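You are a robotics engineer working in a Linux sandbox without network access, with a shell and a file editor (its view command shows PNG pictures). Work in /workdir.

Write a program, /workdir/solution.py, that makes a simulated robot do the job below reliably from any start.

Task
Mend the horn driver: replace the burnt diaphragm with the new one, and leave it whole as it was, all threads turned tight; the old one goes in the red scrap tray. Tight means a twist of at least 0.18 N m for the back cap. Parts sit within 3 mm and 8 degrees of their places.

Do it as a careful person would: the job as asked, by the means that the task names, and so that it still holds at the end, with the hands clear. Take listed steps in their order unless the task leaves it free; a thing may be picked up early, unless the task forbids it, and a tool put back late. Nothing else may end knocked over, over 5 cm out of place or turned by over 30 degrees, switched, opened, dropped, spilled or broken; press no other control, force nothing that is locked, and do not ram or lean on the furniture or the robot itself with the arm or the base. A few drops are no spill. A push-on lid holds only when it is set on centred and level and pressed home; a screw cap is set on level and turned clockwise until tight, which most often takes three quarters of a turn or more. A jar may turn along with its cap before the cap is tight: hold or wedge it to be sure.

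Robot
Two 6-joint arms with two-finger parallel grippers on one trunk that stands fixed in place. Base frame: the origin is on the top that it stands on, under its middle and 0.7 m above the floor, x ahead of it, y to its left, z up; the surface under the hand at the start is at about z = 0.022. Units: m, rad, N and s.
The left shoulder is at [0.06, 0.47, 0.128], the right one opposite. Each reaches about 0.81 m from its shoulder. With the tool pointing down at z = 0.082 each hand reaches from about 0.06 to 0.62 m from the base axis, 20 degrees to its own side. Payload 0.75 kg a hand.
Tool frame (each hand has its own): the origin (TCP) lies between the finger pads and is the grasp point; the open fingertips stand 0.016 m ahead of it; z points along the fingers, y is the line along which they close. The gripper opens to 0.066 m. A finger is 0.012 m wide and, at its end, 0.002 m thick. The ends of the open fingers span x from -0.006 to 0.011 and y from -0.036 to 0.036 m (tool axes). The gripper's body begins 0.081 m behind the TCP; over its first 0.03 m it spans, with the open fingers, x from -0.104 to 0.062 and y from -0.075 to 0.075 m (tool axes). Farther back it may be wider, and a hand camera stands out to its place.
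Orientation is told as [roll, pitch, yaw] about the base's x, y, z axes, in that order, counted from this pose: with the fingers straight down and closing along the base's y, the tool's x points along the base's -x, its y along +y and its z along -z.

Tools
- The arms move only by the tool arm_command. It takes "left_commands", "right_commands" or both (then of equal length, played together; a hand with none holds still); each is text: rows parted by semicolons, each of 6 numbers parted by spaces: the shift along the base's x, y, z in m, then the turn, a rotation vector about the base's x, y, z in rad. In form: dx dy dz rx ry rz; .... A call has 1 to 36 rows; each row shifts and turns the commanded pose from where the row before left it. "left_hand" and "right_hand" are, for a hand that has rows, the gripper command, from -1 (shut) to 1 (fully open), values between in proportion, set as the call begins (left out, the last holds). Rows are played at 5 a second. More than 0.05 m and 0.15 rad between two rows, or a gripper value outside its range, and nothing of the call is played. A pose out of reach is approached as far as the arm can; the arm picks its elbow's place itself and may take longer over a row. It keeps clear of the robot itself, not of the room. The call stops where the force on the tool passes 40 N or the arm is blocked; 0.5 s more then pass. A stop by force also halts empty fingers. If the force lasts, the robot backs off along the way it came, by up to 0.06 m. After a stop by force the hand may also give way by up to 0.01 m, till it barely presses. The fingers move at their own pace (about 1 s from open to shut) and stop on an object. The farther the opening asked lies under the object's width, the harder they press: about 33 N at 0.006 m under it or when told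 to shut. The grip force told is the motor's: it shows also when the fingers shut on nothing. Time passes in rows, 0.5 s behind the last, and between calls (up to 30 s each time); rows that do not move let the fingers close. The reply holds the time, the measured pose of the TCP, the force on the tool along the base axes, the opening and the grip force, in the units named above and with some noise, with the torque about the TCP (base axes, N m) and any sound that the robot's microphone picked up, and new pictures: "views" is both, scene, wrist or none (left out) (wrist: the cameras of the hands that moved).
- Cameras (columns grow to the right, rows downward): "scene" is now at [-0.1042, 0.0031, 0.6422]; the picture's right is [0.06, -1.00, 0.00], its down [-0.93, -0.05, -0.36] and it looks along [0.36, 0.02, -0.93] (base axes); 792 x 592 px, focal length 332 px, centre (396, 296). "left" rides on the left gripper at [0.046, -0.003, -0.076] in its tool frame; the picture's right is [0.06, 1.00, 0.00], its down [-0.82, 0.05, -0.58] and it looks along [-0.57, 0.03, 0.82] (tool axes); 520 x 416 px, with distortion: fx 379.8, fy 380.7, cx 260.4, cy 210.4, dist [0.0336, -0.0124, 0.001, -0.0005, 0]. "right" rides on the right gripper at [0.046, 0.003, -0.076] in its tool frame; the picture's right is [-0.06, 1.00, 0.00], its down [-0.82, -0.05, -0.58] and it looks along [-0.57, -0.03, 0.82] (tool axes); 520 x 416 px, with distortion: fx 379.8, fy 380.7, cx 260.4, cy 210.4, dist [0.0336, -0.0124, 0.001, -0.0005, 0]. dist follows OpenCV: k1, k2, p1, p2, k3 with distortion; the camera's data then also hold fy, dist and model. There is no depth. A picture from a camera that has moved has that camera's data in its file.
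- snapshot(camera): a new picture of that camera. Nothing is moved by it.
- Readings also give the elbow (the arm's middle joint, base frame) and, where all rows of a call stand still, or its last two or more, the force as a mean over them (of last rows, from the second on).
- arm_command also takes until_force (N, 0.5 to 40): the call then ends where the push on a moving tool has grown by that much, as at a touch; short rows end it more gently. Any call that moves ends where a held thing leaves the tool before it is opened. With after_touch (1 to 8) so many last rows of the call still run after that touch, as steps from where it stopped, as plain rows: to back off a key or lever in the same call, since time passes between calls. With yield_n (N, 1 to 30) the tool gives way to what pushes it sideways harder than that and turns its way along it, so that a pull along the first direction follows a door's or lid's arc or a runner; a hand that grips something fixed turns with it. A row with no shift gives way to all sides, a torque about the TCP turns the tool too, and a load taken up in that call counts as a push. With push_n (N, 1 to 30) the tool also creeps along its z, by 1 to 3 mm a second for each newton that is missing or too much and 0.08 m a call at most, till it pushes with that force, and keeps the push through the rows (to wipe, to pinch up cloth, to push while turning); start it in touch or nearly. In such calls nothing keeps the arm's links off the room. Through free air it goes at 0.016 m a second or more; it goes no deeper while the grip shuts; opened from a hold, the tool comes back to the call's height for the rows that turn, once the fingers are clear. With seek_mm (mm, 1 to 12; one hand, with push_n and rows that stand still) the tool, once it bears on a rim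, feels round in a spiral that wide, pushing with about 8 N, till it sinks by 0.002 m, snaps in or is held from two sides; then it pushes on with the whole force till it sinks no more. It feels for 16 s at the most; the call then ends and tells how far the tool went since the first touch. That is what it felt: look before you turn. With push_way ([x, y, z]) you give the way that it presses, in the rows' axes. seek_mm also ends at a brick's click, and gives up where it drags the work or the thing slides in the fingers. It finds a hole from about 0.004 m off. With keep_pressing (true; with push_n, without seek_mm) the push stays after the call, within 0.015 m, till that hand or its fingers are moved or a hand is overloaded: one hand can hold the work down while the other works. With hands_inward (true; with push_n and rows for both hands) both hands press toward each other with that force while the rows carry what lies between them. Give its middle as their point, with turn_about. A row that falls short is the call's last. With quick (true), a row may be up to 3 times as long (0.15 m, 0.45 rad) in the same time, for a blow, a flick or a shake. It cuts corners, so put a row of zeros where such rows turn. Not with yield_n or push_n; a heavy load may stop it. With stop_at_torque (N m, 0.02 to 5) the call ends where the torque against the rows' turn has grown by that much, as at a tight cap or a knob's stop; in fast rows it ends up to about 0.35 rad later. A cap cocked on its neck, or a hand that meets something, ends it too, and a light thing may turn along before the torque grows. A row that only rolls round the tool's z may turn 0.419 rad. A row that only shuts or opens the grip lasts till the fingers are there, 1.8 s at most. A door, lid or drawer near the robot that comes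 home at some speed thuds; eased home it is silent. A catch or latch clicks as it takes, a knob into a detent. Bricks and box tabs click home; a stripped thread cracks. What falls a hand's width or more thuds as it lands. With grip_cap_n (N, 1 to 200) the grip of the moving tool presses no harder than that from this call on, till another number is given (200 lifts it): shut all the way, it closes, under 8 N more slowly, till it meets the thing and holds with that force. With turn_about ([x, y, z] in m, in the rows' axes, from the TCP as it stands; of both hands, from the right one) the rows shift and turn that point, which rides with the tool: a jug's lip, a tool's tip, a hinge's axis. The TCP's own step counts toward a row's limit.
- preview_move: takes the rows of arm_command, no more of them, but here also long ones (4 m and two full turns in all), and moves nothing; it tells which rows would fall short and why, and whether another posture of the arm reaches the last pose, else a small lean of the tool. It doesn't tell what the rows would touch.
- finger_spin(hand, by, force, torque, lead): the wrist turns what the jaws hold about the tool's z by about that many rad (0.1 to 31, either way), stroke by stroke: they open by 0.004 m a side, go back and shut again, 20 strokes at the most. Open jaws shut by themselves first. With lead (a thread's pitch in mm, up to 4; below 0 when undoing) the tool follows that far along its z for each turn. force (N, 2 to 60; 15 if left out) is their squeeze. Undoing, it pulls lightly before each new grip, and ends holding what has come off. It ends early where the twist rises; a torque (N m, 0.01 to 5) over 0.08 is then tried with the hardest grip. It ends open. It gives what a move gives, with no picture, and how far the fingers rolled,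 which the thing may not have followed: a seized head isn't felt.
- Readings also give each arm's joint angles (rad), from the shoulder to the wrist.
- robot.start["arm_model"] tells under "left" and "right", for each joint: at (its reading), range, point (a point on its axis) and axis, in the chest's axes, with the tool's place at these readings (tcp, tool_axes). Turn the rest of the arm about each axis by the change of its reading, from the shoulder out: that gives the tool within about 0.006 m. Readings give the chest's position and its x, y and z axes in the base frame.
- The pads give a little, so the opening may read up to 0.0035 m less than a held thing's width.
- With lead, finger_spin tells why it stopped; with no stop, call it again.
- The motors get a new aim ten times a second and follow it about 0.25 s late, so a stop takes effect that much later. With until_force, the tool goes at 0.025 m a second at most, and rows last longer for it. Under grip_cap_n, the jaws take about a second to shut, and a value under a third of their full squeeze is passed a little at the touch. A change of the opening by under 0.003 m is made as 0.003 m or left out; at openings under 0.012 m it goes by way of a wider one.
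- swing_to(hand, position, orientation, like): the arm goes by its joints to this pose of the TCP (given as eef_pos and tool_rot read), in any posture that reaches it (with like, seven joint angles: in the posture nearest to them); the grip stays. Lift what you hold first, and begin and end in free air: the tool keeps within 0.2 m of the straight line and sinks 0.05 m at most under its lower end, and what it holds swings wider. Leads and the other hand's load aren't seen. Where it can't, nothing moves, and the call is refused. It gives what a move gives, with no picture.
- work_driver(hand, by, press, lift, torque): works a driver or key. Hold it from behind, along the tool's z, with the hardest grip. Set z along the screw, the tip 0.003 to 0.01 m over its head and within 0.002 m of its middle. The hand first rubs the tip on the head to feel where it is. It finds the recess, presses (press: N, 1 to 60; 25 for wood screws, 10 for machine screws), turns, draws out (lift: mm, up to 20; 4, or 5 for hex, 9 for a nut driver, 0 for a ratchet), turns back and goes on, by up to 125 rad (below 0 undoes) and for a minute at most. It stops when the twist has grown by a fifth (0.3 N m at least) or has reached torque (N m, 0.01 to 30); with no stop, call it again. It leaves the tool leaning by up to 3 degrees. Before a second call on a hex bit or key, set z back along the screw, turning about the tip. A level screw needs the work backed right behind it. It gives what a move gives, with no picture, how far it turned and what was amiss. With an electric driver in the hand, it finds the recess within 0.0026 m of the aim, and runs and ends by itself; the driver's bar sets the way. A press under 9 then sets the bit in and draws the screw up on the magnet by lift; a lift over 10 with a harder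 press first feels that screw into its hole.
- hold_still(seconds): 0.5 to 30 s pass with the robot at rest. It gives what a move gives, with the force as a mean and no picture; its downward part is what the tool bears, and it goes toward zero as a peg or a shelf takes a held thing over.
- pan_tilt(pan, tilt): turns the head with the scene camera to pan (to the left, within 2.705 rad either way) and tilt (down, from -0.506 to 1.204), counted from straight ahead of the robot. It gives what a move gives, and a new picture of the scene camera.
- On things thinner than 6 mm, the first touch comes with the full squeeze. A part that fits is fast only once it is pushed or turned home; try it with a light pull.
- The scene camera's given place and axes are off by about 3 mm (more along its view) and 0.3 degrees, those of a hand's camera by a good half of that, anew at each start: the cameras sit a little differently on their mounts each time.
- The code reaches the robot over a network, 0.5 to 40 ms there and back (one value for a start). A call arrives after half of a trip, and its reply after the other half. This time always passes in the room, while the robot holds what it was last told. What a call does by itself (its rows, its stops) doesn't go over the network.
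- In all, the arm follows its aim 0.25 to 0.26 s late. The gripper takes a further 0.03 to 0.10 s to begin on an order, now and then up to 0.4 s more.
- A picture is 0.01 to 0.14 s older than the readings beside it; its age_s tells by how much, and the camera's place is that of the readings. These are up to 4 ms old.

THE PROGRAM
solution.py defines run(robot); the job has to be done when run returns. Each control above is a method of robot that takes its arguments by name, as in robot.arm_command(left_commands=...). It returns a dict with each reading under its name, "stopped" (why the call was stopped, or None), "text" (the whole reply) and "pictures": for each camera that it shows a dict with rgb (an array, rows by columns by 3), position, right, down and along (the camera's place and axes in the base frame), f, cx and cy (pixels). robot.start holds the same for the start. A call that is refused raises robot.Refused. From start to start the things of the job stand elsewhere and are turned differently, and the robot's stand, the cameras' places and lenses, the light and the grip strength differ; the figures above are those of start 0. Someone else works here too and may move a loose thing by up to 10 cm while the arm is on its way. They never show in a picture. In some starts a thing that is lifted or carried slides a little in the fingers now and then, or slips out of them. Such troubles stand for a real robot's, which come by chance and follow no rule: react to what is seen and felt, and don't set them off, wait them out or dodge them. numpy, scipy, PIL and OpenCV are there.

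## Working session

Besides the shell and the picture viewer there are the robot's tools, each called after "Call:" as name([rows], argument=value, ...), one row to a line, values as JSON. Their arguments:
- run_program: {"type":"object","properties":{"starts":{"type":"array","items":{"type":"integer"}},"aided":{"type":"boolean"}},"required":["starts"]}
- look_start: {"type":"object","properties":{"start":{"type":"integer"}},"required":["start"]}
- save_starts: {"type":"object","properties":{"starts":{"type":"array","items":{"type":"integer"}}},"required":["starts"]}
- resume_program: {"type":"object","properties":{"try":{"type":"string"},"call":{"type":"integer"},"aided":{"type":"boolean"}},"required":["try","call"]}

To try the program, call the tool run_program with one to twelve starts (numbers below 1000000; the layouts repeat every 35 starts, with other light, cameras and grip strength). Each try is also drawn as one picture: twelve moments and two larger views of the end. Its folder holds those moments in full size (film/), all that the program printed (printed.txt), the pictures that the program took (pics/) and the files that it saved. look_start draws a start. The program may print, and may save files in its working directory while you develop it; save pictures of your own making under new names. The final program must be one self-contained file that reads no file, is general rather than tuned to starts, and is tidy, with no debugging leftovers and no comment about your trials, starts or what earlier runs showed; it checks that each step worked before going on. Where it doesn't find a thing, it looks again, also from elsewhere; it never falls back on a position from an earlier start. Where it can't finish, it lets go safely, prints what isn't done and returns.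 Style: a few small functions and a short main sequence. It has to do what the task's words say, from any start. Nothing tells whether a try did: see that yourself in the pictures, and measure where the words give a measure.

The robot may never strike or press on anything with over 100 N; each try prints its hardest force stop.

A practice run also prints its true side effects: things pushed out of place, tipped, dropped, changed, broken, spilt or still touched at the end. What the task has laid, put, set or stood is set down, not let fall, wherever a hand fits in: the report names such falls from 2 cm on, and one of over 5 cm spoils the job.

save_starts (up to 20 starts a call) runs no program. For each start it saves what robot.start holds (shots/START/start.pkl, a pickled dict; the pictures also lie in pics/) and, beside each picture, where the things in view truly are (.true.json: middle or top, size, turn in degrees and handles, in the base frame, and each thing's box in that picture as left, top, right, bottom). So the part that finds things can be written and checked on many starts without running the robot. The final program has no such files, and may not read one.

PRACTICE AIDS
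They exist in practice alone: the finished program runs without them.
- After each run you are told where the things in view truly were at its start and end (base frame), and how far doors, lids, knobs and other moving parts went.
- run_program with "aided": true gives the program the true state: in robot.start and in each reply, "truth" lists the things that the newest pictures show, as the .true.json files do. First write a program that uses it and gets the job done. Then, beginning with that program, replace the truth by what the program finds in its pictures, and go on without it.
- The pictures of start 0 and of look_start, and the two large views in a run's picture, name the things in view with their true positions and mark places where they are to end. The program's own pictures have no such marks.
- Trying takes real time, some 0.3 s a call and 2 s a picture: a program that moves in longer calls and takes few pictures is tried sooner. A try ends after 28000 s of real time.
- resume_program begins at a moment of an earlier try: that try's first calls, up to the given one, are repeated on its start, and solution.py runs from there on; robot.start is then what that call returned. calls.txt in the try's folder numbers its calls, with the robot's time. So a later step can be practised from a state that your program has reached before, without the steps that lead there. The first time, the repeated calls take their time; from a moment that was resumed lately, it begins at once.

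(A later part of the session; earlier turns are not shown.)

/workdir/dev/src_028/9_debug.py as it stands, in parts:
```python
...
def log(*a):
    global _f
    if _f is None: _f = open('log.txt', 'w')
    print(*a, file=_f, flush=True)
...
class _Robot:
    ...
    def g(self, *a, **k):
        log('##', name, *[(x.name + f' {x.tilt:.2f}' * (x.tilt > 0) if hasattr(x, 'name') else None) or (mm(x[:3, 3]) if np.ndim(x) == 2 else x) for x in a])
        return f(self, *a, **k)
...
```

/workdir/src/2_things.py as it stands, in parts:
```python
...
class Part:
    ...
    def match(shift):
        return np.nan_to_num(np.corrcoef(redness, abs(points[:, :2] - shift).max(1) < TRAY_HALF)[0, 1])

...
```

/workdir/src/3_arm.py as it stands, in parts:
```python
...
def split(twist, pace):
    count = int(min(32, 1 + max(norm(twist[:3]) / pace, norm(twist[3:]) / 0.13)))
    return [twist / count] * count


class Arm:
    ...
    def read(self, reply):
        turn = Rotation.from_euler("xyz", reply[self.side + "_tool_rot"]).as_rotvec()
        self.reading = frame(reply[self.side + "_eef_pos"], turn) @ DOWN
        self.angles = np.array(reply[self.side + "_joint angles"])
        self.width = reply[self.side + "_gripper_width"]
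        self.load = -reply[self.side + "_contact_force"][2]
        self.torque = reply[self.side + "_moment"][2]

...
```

```bash
cd /workdir; cat > dev/turns.py <<'E'
import sys,re,glob
for d in sorted(glob.glob(f'/workdir/runs/{sys.argv[1]}_start*')):
    if len(sys.argv)>2 and d.split('start')[1] not in sys.argv[2:]: continue
    print('==',d.split('/')[-1]); last=''; line=''; n=0; prev=''
    def T(): return re.sub(r'[\[\],]','',last)
    for l in open(d+'/log.txt'):
        l=l.rstrip()
        m=re.match(r'(\d+) \d+s ([lr]) ',l)
        if m: n=m.group(1); arm=m.group(2)
        if l.startswith('      T back cap'): last=l[17:]
        if l.startswith('## turn_up back'): line=f'{n} {l.split()[4]} true({T()})'
        if line and 'GRIP' in l: g=l.split()[1:]
        if line and m and 'hand=-0.09' in l: line+=f' G{arm}({g[0]} {g[1]} {g[2]} {float(g[3]):.3f}) w{l.split(" w ")[1][:6]}'
        if line and 'TURN' in l: line+=' '+re.sub(r'\s+',' ',l.strip())[5:-13]
        if line and m and 'hand=1.00' in l and '] [' in line and 'held(' not in line: line+=f' held({T()})'
        if line and l.startswith('## survey'): print(' ',line,f'-> ({T()})'); line=''
        if l.startswith('!!'):
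            if line: print(' ',line,g); line=''
            print(' ',n,l[:70].split('tilt')[0],f'({T()})')
E
python dev/turns.py 029 2 9 | cut -c1-220 | head -90
```

```text
== 029_start2
  73 !! STAGED DROP back cap [156.6 -41.0 89.1]  (0.159 -0.042 0.111 20.0 1)
  75 !! TROUBLE staged: the held thing left the tool (0.257 0.066 0.023 161.0 180)
  103 3.14 true(0.257 0.066 0.023 161.0 180) Gl(-3.09 -3.14 0.6 1.008) w0.0592 [234.0 30.0] [ 1.57 -0.41] 1.982 held(0.224 0.021 0.03 -113.0 90) -> (0.223 0.021 0.03 -115.0 90)
  158 1.57 true(0.223 0.021 0.03 -115.0 90) Gr(-0.42 0.0 0 1.008) w0.0589 [232.0 -132.0] [0.55 held(0.239 -0.114 0.042 -134.0 33) -> (0.244 -0.111 0.023 -151.0 0)
  412 !! STAGED DROP back cap [198.2 -13.7 98.9]  (0.199 -0.016 0.121 -173.0 0)
  414 !! TROUBLE staged: the held thing left the tool (0.292 -0.005 0.023 -34.0 180)
  446 3.14 true(0.292 -0.005 0.023 -34.0 180) Gr(3.09 -3.14 0.6 0.991) w0.0582 [232.0 -132.0] [1.57 0.31] 1.98 held(0.229 -0.117 0.033 113.0 92) -> (0.279 -0.109 0.023 148.0 180)
  500 3.14 true(0.279 -0.109 0.023 148.0 180) Gr(3.06 2.75 0.3 1.008) w0.0586 [232.0 -132.0] [3.14 2.28] 1.97 held(0.235 -0.133 0.023 102.0 179) -> (0.235 -0.133 0.023 102.0 179)
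  551 3.14 true(0.235 -0.133 0.023 102.0 179) Gr(2.28 0.0 0.3 1.008) w0.0586 [232.0 -132.0] [3.14 2.28] 1.97 held(0.235 -0.131 0.023 102.0 179) -> (0.235 -0.131 0.023 102.0 180)
  596 3.14 true(0.235 -0.131 0.023 102.0 180) Gr(2.28 0.0 0.3 1.008) w0.0586 [232.0 -132.0] [3.14 2.28] 1.97 held(0.235 -0.132 0.025 102.0 179) -> (0.235 -0.133 0.023 101.0 180)
  642 3.14 true(0.235 -0.133 0.023 101.0 180) Gr(2.28 0.0 0.3 1.008) w0.0582 [232.0 -132.0] [3.14 2.28] 1.97 held(0.234 -0.131 0.024 101.0 179) -> (0.234 -0.131 0.023 101.0 180)
  680 3.14 true(0.234 -0.131 0.023 101.0 180) Gr(2.28 0.0 0.3 1.008) w0.0582 [232.0 -132.0] [3.14 2.28] 1.97 held(0.235 -0.131 0.023 100.0 179) ['2.28', '0.0', '0.3', '1.008']
  706 !! TROUBLE the back cap does not come upright (0.235 -0.131 0.023 100.0 179)
  719 3.14 true(0.235 -0.131 0.023 100.0 179) Gr(2.28 0.0 0.3 1.008) w0.0582 [232.0 -132.0] [3.14 2.28] 1.97 held(0.235 -0.131 0.023 99.0 179) -> (0.235 -0.132 0.023 99.0 180)
  759 3.14 true(0.235 -0.132 0.023 99.0 180) Gr(2.28 0.0 0.3 1.008) w0.0582 [232.0 -132.0] [3.14 2.28] 1.97 held(0.235 -0.13 0.023 99.0 179) -> (0.235 -0.13 0.023 99.0 179)
  799 3.14 true(0.235 -0.13 0.023 99.0 179) Gr(2.28 0.0 0.3 1.008) w0.0582 [232.0 -132.0] [3.14 2.28] 1.97 held(0.236 -0.13 0.024 98.0 179) -> (0.236 -0.13 0.024 98.0 179)
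  842 3.14 true(0.236 -0.13 0.024 98.0 179) Gr(2.28 0.0 0.3 1.008) w0.0582 [232.0 -132.0] [3.14 2.28] 1.97 held(0.235 -0.132 0.023 97.0 178) -> (0.235 -0.132 0.023 97.0 180)
  883 3.14 true(0.235 -0.132 0.023 97.0 180) Gr(2.28 0.0 0.3 1.008) w0.0582 [232.0 -132.0] [3.14 2.28] 1.97 held(0.234 -0.131 0.023 97.0 179) -> (0.234 -0.131 0.023 97.0 179)
  924 3.14 true(0.234 -0.131 0.023 97.0 179) Gr(2.28 0.0 0.3 1.008) w0.0582 [232.0 -132.0] [3.14 2.28] 1.97 held(0.233 -0.131 0.023 97.0 179) ['2.28', '0.0', '0.3', '1.008']
  953 !! TROUBLE the back cap does not come upright (0.233 -0.132 0.023 97.0 180)
  969 3.14 true(0.233 -0.132 0.023 97.0 180) Gr(2.28 0.0 0.3 1.008) w0.0582 [232.0 -132.0] [3.14 2.28] 1.97 held(0.235 -0.132 0.023 98.0 179) -> (0.235 -0.132 0.023 98.0 179)
  1014 3.14 true(0.235 -0.132 0.023 98.0 179) Gr(3.06 0.79 0.6 1.008) w0.0582 [232.0 -132.0] [1.57 0.31] 1.989 held(0.229 -0.118 0.033 -70.0 92) -> (0.229 -0.119 0.03 -71.0 90)
  1071 1.57 true(0.229 -0.119 0.03 -71.0 90) Gr(0.34 0.0 0 1.008) w0.0582 [232.0 -132.0] [0.55 0.31] 2.002 held(0.238 -0.115 0.042 -77.0 33) -> (0.22 -0.119 0.023 -102.0 0)
== 029_start9
  72 !! STAGED DROP back cap [158.6 -40.9 91.1]  (0.16 -0.043 0.113 -8.0 0)
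  74 !! TROUBLE staged: the held thing left the tool (0.236 -0.013 0.023 -139.0 180)
  97 3.14 true(0.236 -0.013 0.023 -139.0 180) Gr(2.79 2.75 0.3 1.008) w0.0581 [232.0 -132.0] [3.14 2.28] 1.97 held(0.233 -0.131 0.026 -168.0 180) -> (0.233 -0.131 0.026 -168.0 180)
  153 3.14 true(0.233 -0.131 0.026 -168.0 180) Gr(-2.83 1.18 0.6 1.008) w0.0584 [232.0 -132.0] [1.57 0.31] 1.987 held(0.225 -0.117 0.033 -54.0 93) -> (0.257 -0.099 0.023 20.0 180)
  212 3.14 true(0.257 -0.099 0.023 20.0 180) Gr(-2.83 -3.14 0.6 1.008) w0.0588 [232.0 -132.0] [1.57 0.31] 1.988 held(0.225 -0.118 0.034 139.0 93) -> (0.273 -0.1 0.023 -169.0 180)
  271 3.14 true(0.273 -0.1 0.023 -169.0 180) Gr(-2.83 -3.14 0.6 1.003) w0.0584 [232.0 -132.0] [1.57 0.31] 1.987 held(0.225 -0.117 0.034 -55.0 94) -> (0.257 -0.094 0.023 25.0 180)
  340 3.14 true(0.257 -0.094 0.023 25.0 180) Gr(-2.83 -3.14 0.6 1.008) w0.0588 [232.0 -132.0] [1.57 0.31] 1.98 held(0.225 -0.116 0.037 164.0 92) -> (0.277 -0.09 0.023 -154.0 180)
  400 3.14 true(0.277 -0.09 0.023 -154.0 180) Gr(3.06 2.75 0.3 1.008) w0.0584 [232.0 -132.0] [3.14 2.28] 1.97 held(0.235 -0.131 0.025 161.0 180) ['3.06', '2.75', '0.3', '1.0078']
  433 !! TROUBLE the back cap does not come upright (0.235 -0.131 0.023 162.0 180)
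  449 3.14 true(0.235 -0.131 0.023 162.0 180) Gr(-2.83 1.18 0.6 1.008) w0.0592 [232.0 -132.0] [1.57 0.31] 1.98 held(0.226 -0.118 0.033 -62.0 94) -> (0.277 -0.091 0.023 -12.0 180)
  519 3.14 true(0.277 -0.091 0.023 -12.0 180) Gr(3.06 2.75 0.3 1.008) w0.0581 [232.0 -132.0] [3.14 2.28] 1.97 held(0.235 -0.132 0.024 -58.0 179) -> (0.235 -0.132 0.023 -58.0 180)
  571 3.14 true(0.235 -0.132 0.023 -58.0 180) Gr(-2.83 1.18 0.6 1.008) w0.0584 [232.0 -132.0] [1.57 0.31] 1.987 held(0.224 -0.116 0.034 114.0 93) -> (0.276 -0.089 0.023 140.0 180)
  644 3.14 true(0.276 -0.089 0.023 140.0 180) Gr(3.06 2.75 0.3 1.008) w0.0581 [232.0 -132.0] [3.14 2.28] 1.97 held(0.232 -0.133 0.024 95.0 180) -> (0.232 -0.133 0.024 95.0 180)
  695 3.14 true(0.232 -0.133 0.024 95.0 180) Gr(-2.83 1.18 0.6 1.008) w0.0588 [232.0 -132.0] [1.57 0.31] 1.987 held(0.225 -0.117 0.034 -67.0 94) -> (0.266 -0.096 0.023 -74.0 180)
  751 3.14 true(0.266 -0.096 0.023 -74.0 180) Gr(-2.83 -3.14 0.6 1.006) w0.0588 [232.0 -132.0] [1.57 0.31] 1.989 held(0.226 -0.116 0.036 114.0 93) ['-2.83', '-3.14', '0.6', '1.0057']
  788 !! TROUBLE the back cap does not come upright (0.276 -0.085 0.023 116.0 180)
  807 3.14 true(0.276 -0.085 0.023 116.0 180) Gr(3.06 2.75 0.3 1.008) w0.0584 [232.0 -132.0] [3.14 2.28] 1.97 held(0.233 -0.132 0.026 71.0 179) -> (0.233 -0.131 0.023 72.0 180)
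  855 3.14 true(0.233 -0.131 0.023 72.0 180) Gr(-2.83 1.18 0.6 1.008) w0.0588 [232.0 -132.0] [1.57 0.31] 1.987 held(0.226 -0.117 0.033 -70.0 94) -> (0.276 -0.09 0.023 -95.0 180)
  921 3.14 true(0.276 -0.09 0.023 -95.0 180) Gr(3.06 2.75 0.3 1.008) w0.0584 [232.0 -132.0] [3.14 2.28] 1.97 held(0.234 -0.131 0.025 -141.0 179) -> (0.233 -0.132 0.023 -142.0 180)
  966 3.14 true(0.233 -0.132 0.023 -142.0 180) Gr(-2.83 1.18 0.6 1.008) w0.0584 [232.0 -132.0] [1.57 0.31] 1.98 held(0.225 -0.117 0.034 97.0 94) -> (0.275 -0.089 0.023 43.0 180)
  1032 3.14 true(0.275 -0.089 0.023 43.0 180) Gr(3.06 2.75 0.3 1.008) w0.0588 [232.0 -132.0] [3.14 2.28] 1.97 held(0.233 -0.131 0.025 -2.0 180) -> (0.233 -0.13 0.023 -2.0 180)
  1084 3.14 true(0.233 -0.13 0.023 -2.0 180) Gr(-2.83 1.18 0.6 1.008) w0.0592 [232.0 -132.0] [1.57 0.31] 1.987 held(0.225 -0.115 0.035 120.0 93) ['-2.83', '1.18', '0.6', '1.008']
  1132 !! TROUBLE the back cap does not come upright (0.271 -0.091 0.023 175.0 180)
  1150 3.14 true(0.271 -0.091 0.023 175.0 180) Gr(3.06 2.75 0.3 1.007) w0.0588 [232.0 -132.0] [3.14 2.28] 1.97 held(0.233 -0.132 0.024 130.0 180) -> (0.233 -0.132 0.024 130.0 180)
  1214 3.14 true(0.233 -0.132 0.024 130.0 180) Gr(-2.83 1.18 0.6 1.008) w0.0588 [232.0 -132.0] [1.57 0.31] 1.98 held(0.225 -0.118 0.032 -65.0 94) -> (0.281 -0.105 0.023 -65.0 180)
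  1279 2.17 true(0.281 -0.105 0.023 -65.0 180) ['1.53', '0.0', '0.6', '0.9551']
  1285 !! TROUBLE the back cap is not where it should be (0.281 -0.105 0.023 -65.0 180)
  1302 3.14 true(0.281 -0.105 0.023 -65.0 180) Gr(3.1 1.57 0.3 1.005) w0.0588 [232.0 -132.0] [3.14 2.28] 1.97 held(0.233 -0.133 0.026 -112.0 179) -> (0.233 -0.133 0.023 -112.0 180)
  1352 3.14 true(0.233 -0.133 0.023 -112.0 180) Gr(-2.83 1.18 0.6 1.008) w0.0592 [232.0 -132.0] [1.57 0.31] 1.98 held(0.225 -0.116 0.034 110.0 93) -> (0.271 -0.093 0.023 69.0 180)
  1424 3.14 true(0.271 -0.093 0.023 69.0 180) Gr(3.06 2.75 0.3 1.007) w0.0584 [232.0 -132.0] [3.14 2.28] 1.97 held(0.235 -0.131 0.026 24.0 179) -> (0.235 -0.13 0.023 26.0 180)
  1485 3.14 true(0.235 -0.13 0.023 26.0 180) Gr(-2.83 1.18 0.6 1.008) w0.0592 [232.0 -132.0] [1.57 0.31] 1.988 held(0.225 -0.117 0.034 -158.0 94) -> (0.273 -0.083 0.023 -132.0 180)
  1553 3.14 true(0.273 -0.083 0.023 -132.0 180) Gr(3.06 2.75 0.3 1.008) w0.0584 [232.0 -132.0] [3.14 2.28] 1.97 held(0.234 -0.131 0.027 -177.0 179) -> (0.234 -0.131 0.027 -177.0 179)
  1605 3.14 true(0.234 -0.131 0.027 -177.0 179) Gr(-2.83 1.18 0.6 1.008) w0.0588 [232.0 -132.0] [1.57 0.31] 1.987 held(0.225 -0.117 0.036 -60.0 93) ['-2.83', '1.18', '0.6', '1.008']
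  1648 !! TROUBLE the back cap does not come upright (0.263 -0.096 0.023 17.0 180)
  1660 3.14 true(0.263 -0.096 0.023 17.0 180) Gr(-2.83 -3.14 0.6 1.008) w0.0588 [232.0 -132.0] [1.57 0.31] 1.988 held(0.225 -0.116 0.035 130.0 93) -> (0.276 -0.087 0.023 -164.0 180)
  1721 3.14 true(0.276 -0.087 0.023 -164.0 180) Gr(3.06 2.75 0.3 1.008) w0.0588 [232.0 -132.0] [3.14 2.28] 1.97 held(0.233 -0.131 0.023 152.0 179) -> (0.233 -0.131 0.023 152.0 180)
  1769 3.14 true(0.233 -0.131 0.023 152.0 180) Gr(-2.83 1.18 0.6 1.008) w0.0584 [232.0 -132.0] [1.57 0.31] 1.98 held(0.226 -0.118 0.034 -64.0 93) -> (0.282 -0.102 0.023 -51.0 180)
  1842 3.14 true(0.282 -0.102 0.023 -51.0 180) Gr(3.06 2.75 0.3 1.004) w0.0584 [232.0 -132.0] [3.14 2.28] 1.97 held(0.234 -0.13 0.026 -96.0 180) -> (0.234 -0.13 0.026 -96.0 180)
  1896 3.14 true(0.234 -0.13 0.026 -96.0 180) Gr(-2.83 1.18 0.6 1.008) w0.0584 [232.0 -132.0] [1.57 0.31] 1.987 held(0.224 -0.116 0.031 112.0 93) -> (0.273 -0.096 0.023 69.0 180)
  1963 3.14 true(0.273 -0.096 0.023 69.0 180) Gr(-2.83 -3.14 0.6 1.002) w0.0592 [232.0 -132.0] [1.57 0.31] 1.98 held(0.225 -0.117 0.033 -70.0 93) ['-2.83', '-3.14', '0.6', '1.0024']
  2016 !! TROUBLE the back cap does not come upright (0.269 -0.097 0.023 -112.0 180)
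  2035 3.14 true(0.269 -0.097 0.023 -112.0 180) Gr(-2.83 -3.14 0.6 1.002) w0.0592 [232.0 -132.0] [1.57 0.31] 1.988 held(0.225 -0.119 0.033 111.0 94) -> (0.275 -0.087 0.023 83.0 180)
  2092 3.14 true(0.275 -0.087 0.023 83.0 180) Gr(3.06 2.75 0.3 1.008) w0.0584 [232.0 -132.0] [3.14 2.28] 1.97 held(0.234 -0.131 0.025 38.0 179) -> (0.234 -0.131 0.025 38.0 179)
  2140 3.14 true(0.234 -0.131 0.025 38.0 179) Gr(-2.83 1.18 0.6 1.008) w0.0584 [232.0 -132.0] [1.57 0.31] 1.98 held(0.226 -0.117 0.034 -86.0 94) -> (0.282 -0.101 0.023 -152.0 180)
  2217 3.14 true(0.282 -0.101 0.023 -152.0 180) Gr(3.06 2.75 0.3 1.003) w0.0584 [232.0 -132.0] [3.14 2.28] 1.97 held(0.234 -0.133 0.024 163.0 180) -> (0.234 -0.133 0.023 163.0 180)
  2270 3.14 true(0.234 -0.133 0.023 163.0 180) Gr(-2.83 1.18 0.6 1.008) w0.0592 [232.0 -132.0] [1.57 0.31] 1.98 held(0.225 -0.116 0.033 -63.0 93) -> (0.277 -0.089 0.023 -13.0 180)
  2341 3.14 true(0.277 -0.089 0.023 -13.0 180) Gr(3.06 2.75 0.3 1.008) w0.0577 [232.0 -132.0] [3.14 2.28] 1.97 held(0.234 -0.133 0.024 -59.0 179) ['3.06', '2.75', '0.3', '1.0079']
  2373 !! TROUBLE the back cap does not come upright (0.233 -0.133 0.023 -59.0 180)
```

```bash
cd /workdir; python - <<'E'
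import glob,re
tries=0
for f in sorted(glob.glob('runs/0*/log.txt')):
    run=f.split('/')[1]
    if int(run[:3])<10: continue
    L=open(f).read().split('\n'); T={}; tries+=1; step=''; 
    for i,l in enumerate(L):
        if l.startswith('      T '): T[l.split()[1]]=l[8:]
        if l.startswith('## '): 
            if l.split()[1] in ('set_aside','scrap','seat','turn_up'): step=l[3:28]
        if l.startswith('!! TROUBLE') and ('stopped in' in l and 'left the tool' in l or 'slipped' in l):
            key=[k for k in ('back','clamp','burnt','new') if k in step][0]
            call=[x for x in L[:i] if re.match(r'\d+ \d+s',x)][-1]
            t=dict(T)
            for x in L[i:i+60]:
                if x.startswith('      T '): t[x.split()[1]]=x[8:]
                if x.startswith('## find'): break
            print(run,step,call.split('->')[0].split(' ',2)[2][:30],'at',call.split('-> ')[1][:22],'|',t.get(key))
print(tries)
E
```

```text
017_start13 set_aside back cap r d[0.1 0.0 35.0 0.0 -0.2 -0.7 at [140.7 -48.9 125.4] [- | back cap [0.14, -0.05, 0.074] -179.0 0
017_start13 set_aside back cap r d[118.4 -57.9 3.8 2.6 -1.5 - at [255.3 -108.6 134.1] [ | back cap [0.198, -0.185, 0.023] 94.0 180
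017_start15 set_aside back cap r d[-0.1 0.0 35.0 0.1 0.4 1.4] at [135.6 -46.7 122.2] [1 | back cap [0.14, -0.05, 0.074] 163.0 0
017_start19 set_aside back cap r d[2.3 1.3 -18.9 -25.0 13.9 - at [257.2 -113.2 81.1] [2 | back cap [0.257, -0.116, 0.023] -115.0 0
017_start19 seat back cap r d[0.0 0.0 69.2 1.1 1.8 3.5]  at [254.7 -112.5 119.7] [ | back cap [0.212, -0.153, 0.023] -98.0 0
017_start6 set_aside back cap r d[118.2 -48.5 2.9 7.2 2.2 -3 at [245.6 -92.9 135.0] [- | back cap [0.22, -0.135, 0.023] 26.0 180
017_start7 set_aside back cap r d[0.0 0.0 35.0 0.0 0.1 0.3]  at [141.8 -48.1 141.5] [2 | back cap [0.14, -0.05, 0.074] 126.0 0
018_start13 set_aside back cap r d[0.1 0.0 27.0 -0.1 -0.2 -0. at [140.8 -48.7 136.7] [- | back cap [0.14, -0.05, 0.074] 22.0 0
018_start23 set_aside back cap r d[0.1 0.0 27.0 0.0 -0.5 -1.9 at [140.9 -41.8 140.5] [- | back cap [0.14, -0.05, 0.074] 1.0 0
018_start23 set_aside clamp ring r d[119.9 43.3 3.2 32.4 -0.5 - at [252.2 -0.6 111.6] [-4 | clamp ring [0.247, -0.011, 0.005] -138.0 0
018_start7 set_aside back cap r d[0.0 0.0 27.0 0.0 -0.1 -0.2 at [142.8 -50.3 129.3] [4 | back cap [0.14, -0.05, 0.073] 18.0 0
019_start8 set_aside back cap r d[-0.1 0.0 27.0 0.1 0.4 1.9] at [134.5 4.7 135.2] [23. | back cap [0.14, 0.0, 0.074] 21.0 0
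021_start25 seat back cap r d[0.1 -0.1 30.0 -0.1 -0.7 -2 at [234.9 6.1 71.1] [-31. | back cap [0.235, 0.004, 0.023] -75.0 0
022_start32 seat back cap r d[-0.2 0.1 30.0 0.8 1.0 3.7] at [238.1 0.2 76.5] [42.5 | back cap [0.239, 0.003, 0.023] 15.0 0
022_start41 set_aside back cap r d[0.1 0.0 27.0 -0.1 -0.7 -2. at [143.6 -49.2 136.8] [- | back cap [0.14, -0.05, 0.074] 16.0 0
026_start33 turn_up new diaphragm 1.5 l d[0.7 -1.0 -84.7 -14.5 1.3 4 at [251.8 94.8 62.6] [-41 | new diaphragm [0.244, 0.086, 0.024] -85.0 90
027_start29 turn_up clamp ring 1.57 c r d[0.2 -0.1 30.0 -0.2 -1.0 -1 at [253.2 -88.2 62.6] [-3 | clamp ring [0.249, -0.087, 0.024] 108.0 90
028_start19 seat clamp ring r d[0.0 0.0 30.0 0.8 1.5 1.1]  at [212.9 -147.5 49.4] [1 | clamp ring [0.219, -0.15, 0.005] -81.0 0
029_start0 turn_up back cap 1.57 bac r d[0.0 0.0 68.9 -2.5 -5.5 -0. at [243.7 -140.7 111.9] [ | back cap [0.203, -0.185, 0.023] 128.0 180
029_start0 turn_up back cap 3.14 bac r d[0.0 0.0 30.0 0.0 0.0 0.1]  at [259.3 -120.3 71.5] [- | back cap [0.27, -0.129, 0.023] 127.0 180
029_start14 seat clamp ring r d[0.0 0.0 30.0 -0.9 -2.6 -2. at [230.5 -79.7 45.3] [-5 | clamp ring [0.231, -0.083, 0.005] -124.0 0
029_start14 seat back cap r d[1.8 2.2 -4.6 16.0 16.3 2.3 at [142.2 4.1 148.9] [-70 | back cap [0.14, 0.0, 0.074] 92.0 0
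029_start29 turn_up back cap 3.14 bac r d[0.0 0.0 30.0 -1.0 -6.6 4.5 at [234.6 -58.3 68.6] [-2 | back cap [0.235, -0.058, 0.023] -109.0 180
029_start8 turn_up back cap 1.57 bac l d[0.0 0.0 30.0 0.8 -2.3 2.9] at [230.5 83.7 69.1] [-48 | back cap [0.235, 0.082, 0.03] -111.0 90
029_start8 turn_up back cap 3.14 bac r d[0.0 0.0 79.4 0.0 0.0 0.0]  at [222.6 -83.8 146.1] [- | back cap [0.245, -0.06, 0.023] -125.0 180
100
```

```bash
cd /workdir; python dev/turns.py 029 0 3 5 10 17 20 26 | cut -c1-200; python dev/turns.py 029 29 8 14 | grep -v '\[3.14' | cut -c1-200 | head -50
```

```text
== 029_start0
  72 !! STAGED DROP back cap [158.7 -32.7 89.1]  (0.158 -0.033 0.112 17.0 0)
  74 !! TROUBLE staged: the held thing left the tool (0.272 0.045 0.023 -72.0 180)
  108 3.14 true(0.272 0.045 0.023 -72.0 180) Gr(3.11 -3.14 0.6 1.008) w0.0588 [232.0 -142.0] [1.57 0.3 ] 1.985 held(0.247 -0.142 0.03 106.0 89) -> (0.248 -0.145 0.03 106.0 90)
  158 1.57 true(0.248 -0.145 0.03 106.0 90) Gr(0.29 0.0 0 1.008) w0.0581 [232.0 -142.0] [0.55 0.3 ] 1.998 ['0.29', '0.0', '0', '1.008']
  178 !! TROUBLE stopped in row 11 (right hand): the held thing left the too (0.203 -0.185 0.023 128.0 180)
  200 3.14 true(0.203 -0.185 0.023 128.0 180) ['-2.84', '-3.14', '0.6', '1.008']
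  206 !! TROUBLE the back cap is not where it should be (0.27 -0.13 0.023 127.0 180)
  229 3.14 true(0.27 -0.13 0.023 127.0 180) Gr(-2.84 -3.14 0.6 1.008) w0.0588 ['-2.84', '-3.14', '0.6', '1.008']
  258 !! TROUBLE stopped in row 8 (right hand): the held thing left the tool (0.27 -0.129 0.023 127.0 180)
  274 3.14 true(0.27 -0.129 0.023 127.0 180) Gr(-2.85 -3.14 0.6 1.008) w0.0588 [232.0 -142.0] [1.57 0.3 ] 1.985 held(0.248 -0.144 0.03 -77.0 90) -> (0.295 -0.13 0.023 -50.0 180)
  340 3.14 true(0.295 -0.13 0.023 -50.0 180) Gr(3.05 2.75 0.6 0.991) w0.0588 [232.0 -142.0] [1.57 0.3 ] 1.984 held(0.247 -0.143 0.03 101.0 88) -> (0.294 -0.13 0.023 160.0 180)
  405 3.14 true(0.294 -0.13 0.023 160.0 180) Gr(3.05 2.75 0.6 0.992) w0.0581 [232.0 -142.0] [1.57 0.3 ] 1.98 held(0.247 -0.143 0.031 -90.0 87) -> (0.295 -0.127 0.023 -5.0 180)
  469 3.14 true(0.295 -0.127 0.023 -5.0 180) Gr(3.05 2.75 0.6 0.991) w0.0588 [232.0 -142.0] [1.57 0.3 ] 1.983 ['3.05', '2.75', '0.6', '0.9906']
  499 !! TROUBLE the hand is blocked (0.249 -0.141 0.03 -75.0 91)
  524 3.14 true(0.294 -0.126 0.023 -139.0 180) Gr(3.05 2.75 0.6 0.992) w0.0588 [232.0 -142.0] [1.57 0.3 ] 1.98 held(0.247 -0.144 0.031 105.0 87) -> (0.293 -0.131 0.023 74.0 180)
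  588 3.14 true(0.293 -0.131 0.023 74.0 180) Gr(3.05 2.75 0.6 0.993) w0.0581 [232.0 -142.0] [1.57 0.3 ] 1.985 held(0.246 -0.144 0.031 -76.0 87) -> (0.246 -0.144 0.03 -77.0 90)
  636 1.57 true(0.246 -0.144 0.03 -77.0 90) Gr(0.25 0.0 0 1.008) w0.0581 [232.0 -142.0] [0.55 0.3 ] 1.997 held(0.256 -0.143 0.034 -67.0 30) -> (0.237 -0.144 0.023 -71.0 0)
  923 !! STAGED DROP back cap [204.3 12.8 95.8]  (0.203 0.012 0.119 -109.0 1)
  925 !! TROUBLE staged: the held thing left the tool (0.222 -0.005 0.029 -78.0 15)
  997 !! TROUBLE the driver is not where it was (0.141 -0.051 0.074 -111.0 0)
== 029_start10
  81 !! STAGED DROP back cap [159.2 4.0 88.5]  (0.161 0.008 0.111 21.0 0)
  83 !! TROUBLE staged: the held thing left the tool (0.226 0.104 0.023 128.0 180)
  130 !! TROUBLE the back cap is nowhere to be seen (0.226 0.104 0.023 128.0 180)
  154 3.14 true(0.226 0.104 0.023 128.0 180) Gl(-3.1 -3.14 0.6 1.008) w0.058  [232.0 76.0] [ 1.57 -0.37] 1.98 held(0.251 0.09 0.032 -106.0 90) -> (0.251 0.088 0.03 -106.0 90)
  205 1.57 true(0.251 0.088 0.03 -106.0 90) Gl(-0.28 0.0 0 1.008) w0.058  [232.0 76.0] [ 0.55 -0.37] 2.00 held(0.262 0.083 0.034 -139.0 30) -> (0.256 0.083 0.023 -142.0 0)
  459 !! STAGED DROP back cap [177.8 17.7 90.2]  (0.179 0.022 0.113 -109.0 1)
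  461 !! TROUBLE staged: the held thing left the tool (0.235 0.056 0.023 -55.0 180)
  483 3.14 true(0.235 0.056 0.023 -55.0 180) Gr(2.95 2.75 0.6 1.008) w0.0589 [234.0 -56.0] [1.57 0.39] 1.980 held(0.244 -0.048 0.038 110.0 90) -> (0.292 -0.021 0.023 178.0 180)
  546 3.14 true(0.292 -0.021 0.023 178.0 180) ['3.14', '2.75', '0.6', '0.9942']
  559 !! TROUBLE the back cap is not where it should be (0.292 -0.021 0.023 178.0 180)
  576 3.14 true(0.292 -0.021 0.023 178.0 180) ['-0.01', '-0.39', '-0.3', '1.0034']
  588 !! TROUBLE the back cap is not where it should be (0.292 -0.021 0.023 178.0 180)
  605 3.14 true(0.292 -0.021 0.023 178.0 180) ['3.14', '2.75', '0.6', '0.9741']
  617 !! TROUBLE the back cap is not where it should be (0.292 -0.021 0.023 178.0 180)
  635 3.14 true(0.292 -0.021 0.023 178.0 180) ['3.14', '2.75', '0.6', '0.974']
  648 !! TROUBLE the back cap is not where it should be (0.292 -0.021 0.023 178.0 180)
  663 3.14 true(0.292 -0.021 0.023 178.0 180) Gr(3.14 2.75 0.6 0.974) w0.0601 [234.0 -56.0] [1.57 0.39] 1.977 held(0.244 -0.049 0.037 -10.0 98) -> (0.286 -0.04 0.023 18.0 180)
  724 3.14 true(0.286 -0.04 0.023 18.0 180) Gr(3.14 2.75 0.3 1.002) w0.0588 [234.0 -56.0] [3.14 2.35] 1.97 held(0.236 -0.053 0.023 -27.0 180) -> (0.236 -0.053 0.023 -27.0 180)
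  775 3.14 true(0.236 -0.053 0.023 -27.0 180) Gr(1.96 -0.39 0.6 1.004) w0.0587 [234.0 -56.0] [1.57 0.39] 1.979 held(0.243 -0.048 0.041 -68.0 88) -> (0.261 -0.037 0.023 -104.0 180)
  823 3.14 true(0.261 -0.037 0.023 -104.0 180) Gr(-2.75 -3.14 0.6 1.008) w0.058  [234.0 -56.0] [1.57 0.39] 1.980 held(0.244 -0.048 0.041 111.0 89) -> (0.29 -0.027 0.023 86.0 180)
  875 3.14 true(0.29 -0.027 0.023 86.0 180) ['3.14', '2.75', '0.6', '0.9931']
  888 !! TROUBLE the back cap is not where it should be (0.29 -0.027 0.023 86.0 180)
  902 3.14 true(0.29 -0.027 0.023 86.0 180) ['-0.01', '-0.39', '-0.3', '1.0048']
  910 !! TROUBLE the back cap is not where it should be (0.29 -0.027 0.023 86.0 180)
  927 3.14 true(0.29 -0.027 0.023 86.0 180) ['-0.01', '-0.39', '-0.3', '1.0049']
  939 !! TROUBLE the back cap is not where it should be (0.29 -0.027 0.023 86.0 180)
== 029_start17
  84 !! STAGED DROP back cap [162.5 8.0 90.7]  (0.16 0.003 0.113 19.0 0)
  86 !! TROUBLE staged: the held thing left the tool (0.241 0.012 0.023 168.0 180)
  108 3.14 true(0.241 0.012 0.023 168.0 180) Gr(-2.32 -2.36 0.6 1.006) w0.0581 [232.0 -84.0] [1.57 0.37] 1.986 held(0.237 -0.086 0.03 -71.0 90) -> (0.236 -0.084 0.03 -72.0 90)
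  158 1.57 true(0.236 -0.084 0.03 -72.0 90) Gr(0.31 0.0 0 1.008) w0.0587 [232.0 -84.0] [0.55 0.37] 2.00 held(0.245 -0.083 0.035 -107.0 32) -> (0.225 -0.086 0.023 -116.0 0)
  450 !! STAGED DROP back cap [218.3 39.9 92.8]  (0.217 0.035 0.115 -91.0 1)
  452 !! TROUBLE staged: the held thing left the tool (0.284 0.048 0.023 -92.0 0)
  515 !! TROUBLE the driver is not where it was (0.139 0.0 0.123 34.0 1)
== 029_start20
  69 !! STAGED DROP back cap [178.1 -29.4 89.0]  (0.175 -0.03 0.112 24.0 1)
  71 !! TROUBLE staged: the held thing left the tool (0.242 0.042 0.023 161.0 180)
  92 3.14 true(0.242 0.042 0.023 161.0 180) Gr(-3.05 -3.14 0.6 1.008) w0.0585 [232.0 -140.0] [1.57 0.3 ] 1.986 held(0.234 -0.138 0.03 -69.0 91) -> (0.289 -0.112 0.023 0.0 180)
  148 3.14 true(0.289 -0.112 0.023 0.0 180) Gr(3.05 2.75 0.3 0.995) w0.0585 [232.0 -140.0] [3.14 2.27] 1.97 held(0.228 -0.139 0.023 -45.0 179) -> (0.228 -0.139 0.023 -45.0 179)
  192 3.14 true(0.228 -0.139 0.023 -45.0 179) Gr(3.05 0.79 0.6 1.008) w0.0589 [232.0 -140.0] [1.57 0.3 ] 1.987 held(0.233 -0.136 0.03 109.0 91) -> (0.234 -0.136 0.03 109.0 91)
  237 1.57 true(0.234 -0.136 0.03 109.0 91) Gr(0.31 0.0 0 1.008) w0.0585 [232.0 -140.0] [0.55 0.3 ] 2.002 held(0.242 -0.137 0.034 65.0 30) -> (0.232 -0.14 0.023 60.0 0)
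  410 !! TROUBLE the new diaphragm is not where it should be (0.232 0.005 0.023 67.0 0)
  523 !! STAGED DROP back cap [200.7 -16.3 97.4]  (0.198 -0.016 0.12 62.0 0)
  525 !! TROUBLE staged: the held thing left the tool (0.279 0.019 0.023 66.0 180)
  554 3.14 true(0.279 0.019 0.023 66.0 180) Gr(3.08 2.75 0.6 1.000) w0.0589 [232.0 -140.0] [1.57 0.3 ] 1.98 held(0.234 -0.136 0.03 -72.0 92) -> (0.289 -0.12 0.023 -114.0 180)
  605 3.14 true(0.289 -0.12 0.023 -114.0 180) Gr(3.05 2.75 0.6 0.994) w0.0589 [232.0 -140.0] [1.57 0.3 ] 1.986 held(0.233 -0.137 0.03 110.0 90) -> (0.281 -0.122 0.023 83.0 180)
  661 3.14 true(0.281 -0.122 0.023 83.0 180) Gr(3.05 2.75 0.3 1.003) w0.0589 [232.0 -140.0] [3.14 2.27] 1.97 held(0.228 -0.138 0.023 38.0 180) -> (0.228 -0.138 0.023 38.0 180)
  709 3.14 true(0.228 -0.138 0.023 38.0 180) Gr(3.05 0.79 0.6 1.008) w0.0589 [232.0 -140.0] [1.57 0.3 ] 1.98 held(0.233 -0.137 0.03 -74.0 92) -> (0.233 -0.139 0.03 -72.0 90)
  758 1.57 true(0.233 -0.139 0.03 -72.0 90) Gr(0.32 0.0 0 1.008) w0.0581 [232.0 -140.0] [0.55 held(0.244 -0.139 0.035 -21.0 32) -> (0.223 -0.141 0.023 -27.0 0)
== 029_start26
  60 !! STAGED DROP back cap [177.7 -28.8 89.1]  (0.178 -0.032 0.112 25.0 0)
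  62 !! TROUBLE staged: the held thing left the tool (0.229 0.129 0.023 -44.0 180)
  102 3.14 true(0.229 0.129 0.023 -44.0 180) Gl(-2.65 -2.75 0.6 1.008) w0.0588 [232.0 38.0] [ 1.57 -0.41] 1.991 held(0.234 0.025 0.034 65.0 88) -> (0.235 0.026 0.03 66.0 90)
  160 1.57 true(0.235 0.026 0.03 66.0 90) Gr(-0.41 0.0 0 1.008) w0.0586 [232.0 -136.0] [0.55 held(0.252 -0.14 0.035 89.0 31) -> (0.238 -0.144 0.023 86.0 0)
  428 !! STAGED DROP back cap [197.4 -16.7 98.1]  (0.198 -0.019 0.121 67.0 1)
  430 !! TROUBLE staged: the held thing left the tool (0.287 -0.002 0.023 147.0 180)
  458 3.14 true(0.287 -0.002 0.023 147.0 180) Gr(3.11 -3.14 0.3 1.002) w0.0581 [232.0 -136.0] [3.14 2.27] 1.97 held(0.233 -0.139 0.023 98.0 179) -> (0.233 -0.139 0.023 98.0 179)
  507 3.14 true(0.233 -0.139 0.023 98.0 179) Gr(3.06 0.79 0.6 1.008) w0.058  [232.0 -136.0] [1.57 0.31] 1.992 held(0.242 -0.143 0.03 -75.0 90) -> (0.243 -0.146 0.03 -75.0 90)
  554 1.57 true(0.243 -0.146 0.03 -75.0 90) Gr(0.26 0.0 0 1.008) w0.058  [232.0 -136.0] [0.55 held(0.252 -0.141 0.035 -81.0 32) -> (0.246 -0.143 0.023 -83.0 0)
== 029_start3
  74 !! STAGED DROP back cap [177.9 -26.5 88.9]  (0.18 -0.028 0.112 23.0 1)
  76 !! TROUBLE staged: the held thing left the tool (0.256 0.003 0.023 107.0 180)
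  99 3.14 true(0.256 0.003 0.023 107.0 180) Gr(2.83 2.75 0.6 1.008) w0.058  [232.0 -130.0] [1.57 0.32] 1.984 held(0.233 -0.127 0.03 -70.0 92) -> (0.233 -0.13 0.03 -71.0 90)
  154 1.57 true(0.233 -0.13 0.03 -71.0 90) Gr(0.32 0.0 0 1.008) w0.058  [232.0 -130.0] [0.55 0.32] 1.997 held(0.243 -0.121 0.035 -99.0 34) -> (0.222 -0.128 0.023 -115.0 0)
  214 !! TROUBLE the back cap is not where it should be (0.267 -0.165 0.023 -115.0 0)
  477 !! STAGED DROP back cap [214.6 -0.7 94.5]  (0.217 -0.003 0.117 -149.0 1)
  479 !! TROUBLE staged: the held thing left the tool (0.293 -0.061 0.03 -29.0 123)
  508 2.17 true(0.293 -0.061 0.03 -29.0 123) ['1.17', '0.0', '0.3', '0.9558']
  525 !! TROUBLE the hand is blocked (0.293 -0.061 0.03 -29.0 123)
  541 2.17 true(0.293 -0.061 0.03 -29.0 123) ['1.18', '0.0', '0.3', '0.9357']
  555 !! TROUBLE the hand is blocked (0.293 -0.061 0.03 -29.0 123)
  570 2.17 true(0.293 -0.061 0.03 -29.0 123) ['1.18', '0.0', '0.3', '0.9361']
  588 !! TROUBLE the hand is blocked (0.293 -0.061 0.03 -29.0 123)
  604 2.17 true(0.293 -0.061 0.03 -29.0 123) ['1.18', '0.0', '0.3', '0.9362']
  620 !! TROUBLE the hand is blocked (0.293 -0.061 0.03 -29.0 123)
  634 2.17 true(0.293 -0.061 0.03 -29.0 123) ['1.18', '0.0', '0.3', '0.9361']
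  649 !! TROUBLE the hand is blocked (0.293 -0.061 0.03 -29.0 123)
  664 2.17 true(0.293 -0.061 0.03 -29.0 123) ['1.18', '0.0', '0.3', '0.9363']
  679 !! TROUBLE the hand is blocked (0.293 -0.061 0.03 -29.0 123)
  695 2.17 true(0.293 -0.061 0.03 -29.0 123) ['1.18', '0.0', '0.3', '0.9367']
  712 !! TROUBLE the hand is blocked (0.293 -0.061 0.03 -29.0 123)
== 029_start5
  70 !! STAGED DROP back cap [178.6 -32.6 89.3]  (0.179 -0.032 0.112 23.0 0)
  72 !! TROUBLE staged: the held thing left the tool (0.267 0.096 0.03 -166.0 90)
  117 !! TROUBLE the back cap is nowhere to be seen (0.267 0.096 0.03 -166.0 90)
  157 !! TROUBLE the back cap is nowhere to be seen (0.267 0.096 0.03 -166.0 90)
  198 !! TROUBLE the back cap is nowhere to be seen (0.267 0.096 0.03 -166.0 90)
  238 !! TROUBLE the back cap is nowhere to be seen (0.267 0.096 0.03 -166.0 90)
  279 !! TROUBLE the back cap is nowhere to be seen (0.267 0.096 0.03 -166.0 90)
  319 !! TROUBLE the back cap is nowhere to be seen (0.267 0.096 0.03 -166.0 90)
  358 !! TROUBLE the back cap is nowhere to be seen (0.267 0.096 0.03 -166.0 90)
== 029_start14
  76 !! STAGED DROP back cap [161.9 8.0 89.8]  (0.16 0.007 0.112 148.0 0)
  78 !! TROUBLE staged: the held thing left the tool (0.278 0.068 0.023 39.0 180)
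  107 3.14 true(0.278 0.068 0.023 39.0 180) Gl(-3.1 -3.14 0.3 1.007) w0.0586 [232.0 86.0] [ 3.14 -3.51] 1.97 held(0.23 0.083 0.023 16.0 179) -> (0.23 0.083 0.023 16.0 180)
  158 3.14 true(0.23 0.083 0.023 16.0 180) Gl(-3.11 0.39 0.6 1.008) w0.0581 [232.0 86.0] [ 1.57 -0.36] 1.988 held(0.247 0.08 0.03 -120.0 92) -> (0.247 0.081 0.03 -111.0 90)
  205 1.57 true(0.247 0.081 0.03 -111.0 90) Gl(-0.36 0.0 0 1.008) w0.0579 [232.0 86.0] [ 1.57 -2.33] 1.992 held(0.228 0.083 0.03 133.0 91) -> (0.228 0.083 0.03 136.0 90)
  251 1.57 true(0.228 0.083 0.03 136.0 90) Gl(-2.33 0.0 0.3 1.008) w0.0581 [232.0 86.0] [ 0.55  held(0.258 0.072 0.035 -48.0 70) -> (0.293 0.048 0.023 172.0 180)
  300 3.14 true(0.293 0.048 0.023 172.0 180) Gl(-3.11 -2.75 0.3 0.995) w0.0579 [232.0 86.0] [ 3.14 -3.51] 1.97 held(0.231 0.084 0.023 149.0 179) -> (0.231 0.084 0.023 149.0 180)
  346 3.14 true(0.231 0.084 0.023 149.0 180) Gl(-3.11 0.39 0.6 1.008) w0.0579 [232.0 86.0] [ 1.57 -0.36] 1.987 held(0.236 0.082 0.031 -103.0 96) ['-3.11', '0.39', '0.6', '1.008']
  377 !! TROUBLE the back cap does not come upright (0.277 0.067 0.023 -9.0 180)
  396 3.14 true(0.277 0.067 0.023 -9.0 180) Gl(-3.11 -2.75 0.3 1.008) w0.0579 [232.0 86.0] [ 3.14 -3.51] 1.97 held(0.232 0.085 0.023 -33.0 180) -> (0.232 0.086 0.023 -33.0 180)
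  448 3.14 true(0.232 0.086 0.023 -33.0 180) ['-3.11', '0.39', '0.6', '1.008']
  460 !! TROUBLE the back cap is not where it should be (0.248 0.006 0.023 -32.0 180)
  532 3.14 true(0.23 -0.087 0.023 -57.0 180) Gr(3.11 0.79 0.6 1.008) w0.0581 [232.0 -86.0] [1.57 0.36] 1.991 held(0.257 -0.085 0.03 109.0 92) -> (0.256 -0.087 0.03 107.0 90)
  584 1.57 true(0.256 -0.087 0.03 107.0 90) Gr(0.31 0.0 0 1.008) w0.0581 [232.0 -86.0] [0.55 held(0.255 -0.087 0.035 83.0 32) -> (0.235 -0.098 0.023 85.0 0)
  816 !! TROUBLE stopped in row 8 (right hand): the held thing left the tool (0.236 0.042 0.023 92.0 0)
  896 !! STAGED DROP back cap [219.2 38.1 94.3]  (0.218 0.038 0.117 91.0 1)
  898 !! TROUBLE staged: the held thing left the tool (0.21 0.032 0.03 120.0 123)
  914 2.17 true(0.21 0.032 0.03 120.0 123) Gr(-2.93 0.0 0.3 1.008) w0.0581 [232.0 -86.0] [ 1.57 -0.81] 1.992 held(0.234 -0.091 0.03 -135.0 94) -> (0.269 -0.133 0.023 -111.0 180)
  972 3.14 true(0.269 -0.133 0.023 -111.0 180) Gr(3.11 -2.36 0.6 1.008) w0.0586 [232.0 -86.0] [1.57 0.36] 1.990 held(0.244 -0.09 0.03 107.0 89) -> (0.244 -0.087 0.03 107.0 90)
  1027 1.57 true(0.244 -0.087 0.03 107.0 90) Gr(0.31 0.0 0 1.008) w0.0579 [232.0 -86.0] [0.55 held(0.256 -0.088 0.034 119.0 30) -> (0.248 -0.091 0.023 121.0 0)
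  1101 !! TROUBLE stopped in row 5 (right hand): the held thing left the tool (0.14 0.0 0.074 92.0 0)
== 029_start29
  70 !! STAGED DROP back cap [161.0 10.1 92.4]  (0.158 0.003 0.115 23.0 0)
  72 !! TROUBLE staged: the held thing left the tool (0.217 0.107 0.023 124.0 180)
  96 3.14 true(0.217 0.107 0.023 124.0 180) Gl(-3.1 -3.14 0.6 1.008) w0.0579 [232.0 88.0] [ 1.57 -0.36] 1.984 held(0.249 0.102 0.03 -106.0 90) -> (0.249 0.102 0.03 -106.0 90)
  154 1.57 true(0.249 0.102 0.03 -106.0 90) Gl(-0.29 0.0 0 1.008) w0.0582 [232.0 88.0] [ 0.55 -0.36] 2.000 held(0.26 0.091 0.034 -135.0 28) -> (0.241 0.094 0.023 -127.0 0)
  427 !! STAGED DROP back cap [199.2 28.0 93.0]  (0.2 0.023 0.115 -113.0 1)
  429 !! TROUBLE staged: the held thing left the tool (0.277 0.008 0.023 -62.0 180)
  684 !! TROUBLE the back cap does not come upright (0.236 -0.061 0.023 -100.0 179)
  739 3.14 true(0.236 -0.064 0.023 -100.0 180) Gr(2.35 0.0 0.3 1.008) w0.0582 ['2.35', '0.0', '0.3', '1.008']
  760 !! TROUBLE stopped in row 9 (right hand): the held thing left the tool (0.235 -0.058 0.023 -109.0 180)
  775 3.14 true(0.235 -0.058 0.023 -109.0 180) Gr(1.95 -0.39 0.6 1.003) w0.0582 [236.0 -58.0] [1.57 0.38] 1.980 ['1.95', '-0.39', '0.6', '1.0034']
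  804 !! TROUBLE the hand is blocked (0.25 -0.06 0.048 107.0 88)
  961 3.14 true(0.237 -0.059 0.024 -82.0 177) Gr(1.95 -0.39 0.6 1.003) w0.0579 [236.0 -58.0] [1.57 0.38] 1.980 ['1.95', '-0.39', '0.6', '1.0033']
  989 !! TROUBLE the hand is blocked (0.252 -0.061 0.049 97.0 88)
  1257 !! TROUBLE the back cap does not come upright (0.237 -0.061 0.023 -60.0 180)
  1489 !! TROUBLE the back cap does not come upright (0.236 -0.063 0.023 -55.0 180)
  1734 !! TROUBLE the back cap does not come upright (0.236 -0.063 0.023 -57.0 180)
== 029_start8
  79 !! STAGED DROP back cap [179.9 16.4 92.5]  (0.177 0.013 0.115 22.0 0)
  81 !! TROUBLE staged: the held thing left the tool (0.245 0.097 0.03 167.0 123)
  105 2.17 true(0.245 0.097 0.03 167.0 123) Gl(-1.83 0.0 0.6 0.977) w0.0585 [232.0 92.0] [ 1.57 -0.36] 1.992 held(0.239 0.087 0.034 -111.0 91) -> (0.237 0.088 0.03 -110.0 90)
  152 1.57 true(0.237 0.088 0.03 -110.0 90) Gl(-0.36 0.0 0 1.008) w0.0581 [232.0 92.0] [ 1.57 -0.36] 1.992 ['-0.36', '0.0', '0', '1.008']
  177 !! TROUBLE the hand is blocked (0.239 0.087 0.03 -102.0 129)
  199 2.17 true(0.24 0.079 0.03 -116.0 122) Gl(-0.55 0.0 0 1.008) w0.0585 [232.0 92.0] [ 1.57 -0.36] 1.992 held(0.239 0.093 0.03 -108.0 94) -> (0.237 0.094 0.03 -109.0 90)
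  241 1.57 true(0.237 0.094 0.03 -109.0 90) Gl(-0.34 0.0 0 1.008) w0.0581 [232.0 92.0] [ 1.57 -0.36] 1.992 held(0.237 0.088 0.03 -110.0 89) -> (0.238 0.088 0.03 -110.0 90)
  279 1.57 true(0.238 0.088 0.03 -110.0 90) Gl(-0.37 0.0 0 1.008) w0.0581 [232.0 92.0] [ 1.57 -0.36] 1.992 held(0.238 0.086 0.031 -110.0 90) -> (0.238 0.086 0.03 -110.0 90)
  318 1.57 true(0.238 0.086 0.03 -110.0 90) Gl(-0.36 0.0 0 1.008) w0.0585 [232.0 92.0] [ 1.57 -0.36] 1.992 held(0.238 0.087 0.03 -110.0 90) -> (0.238 0.085 0.03 -110.0 90)
  358 1.57 true(0.238 0.085 0.03 -110.0 90) Gl(-0.37 0.0 0 1.008) w0.0585 [232.0 92.0] [ 1.57 -0.36] 1.992 held(0.237 0.087 0.03 -110.0 90) -> (0.237 0.085 0.03 -110.0 90)
```

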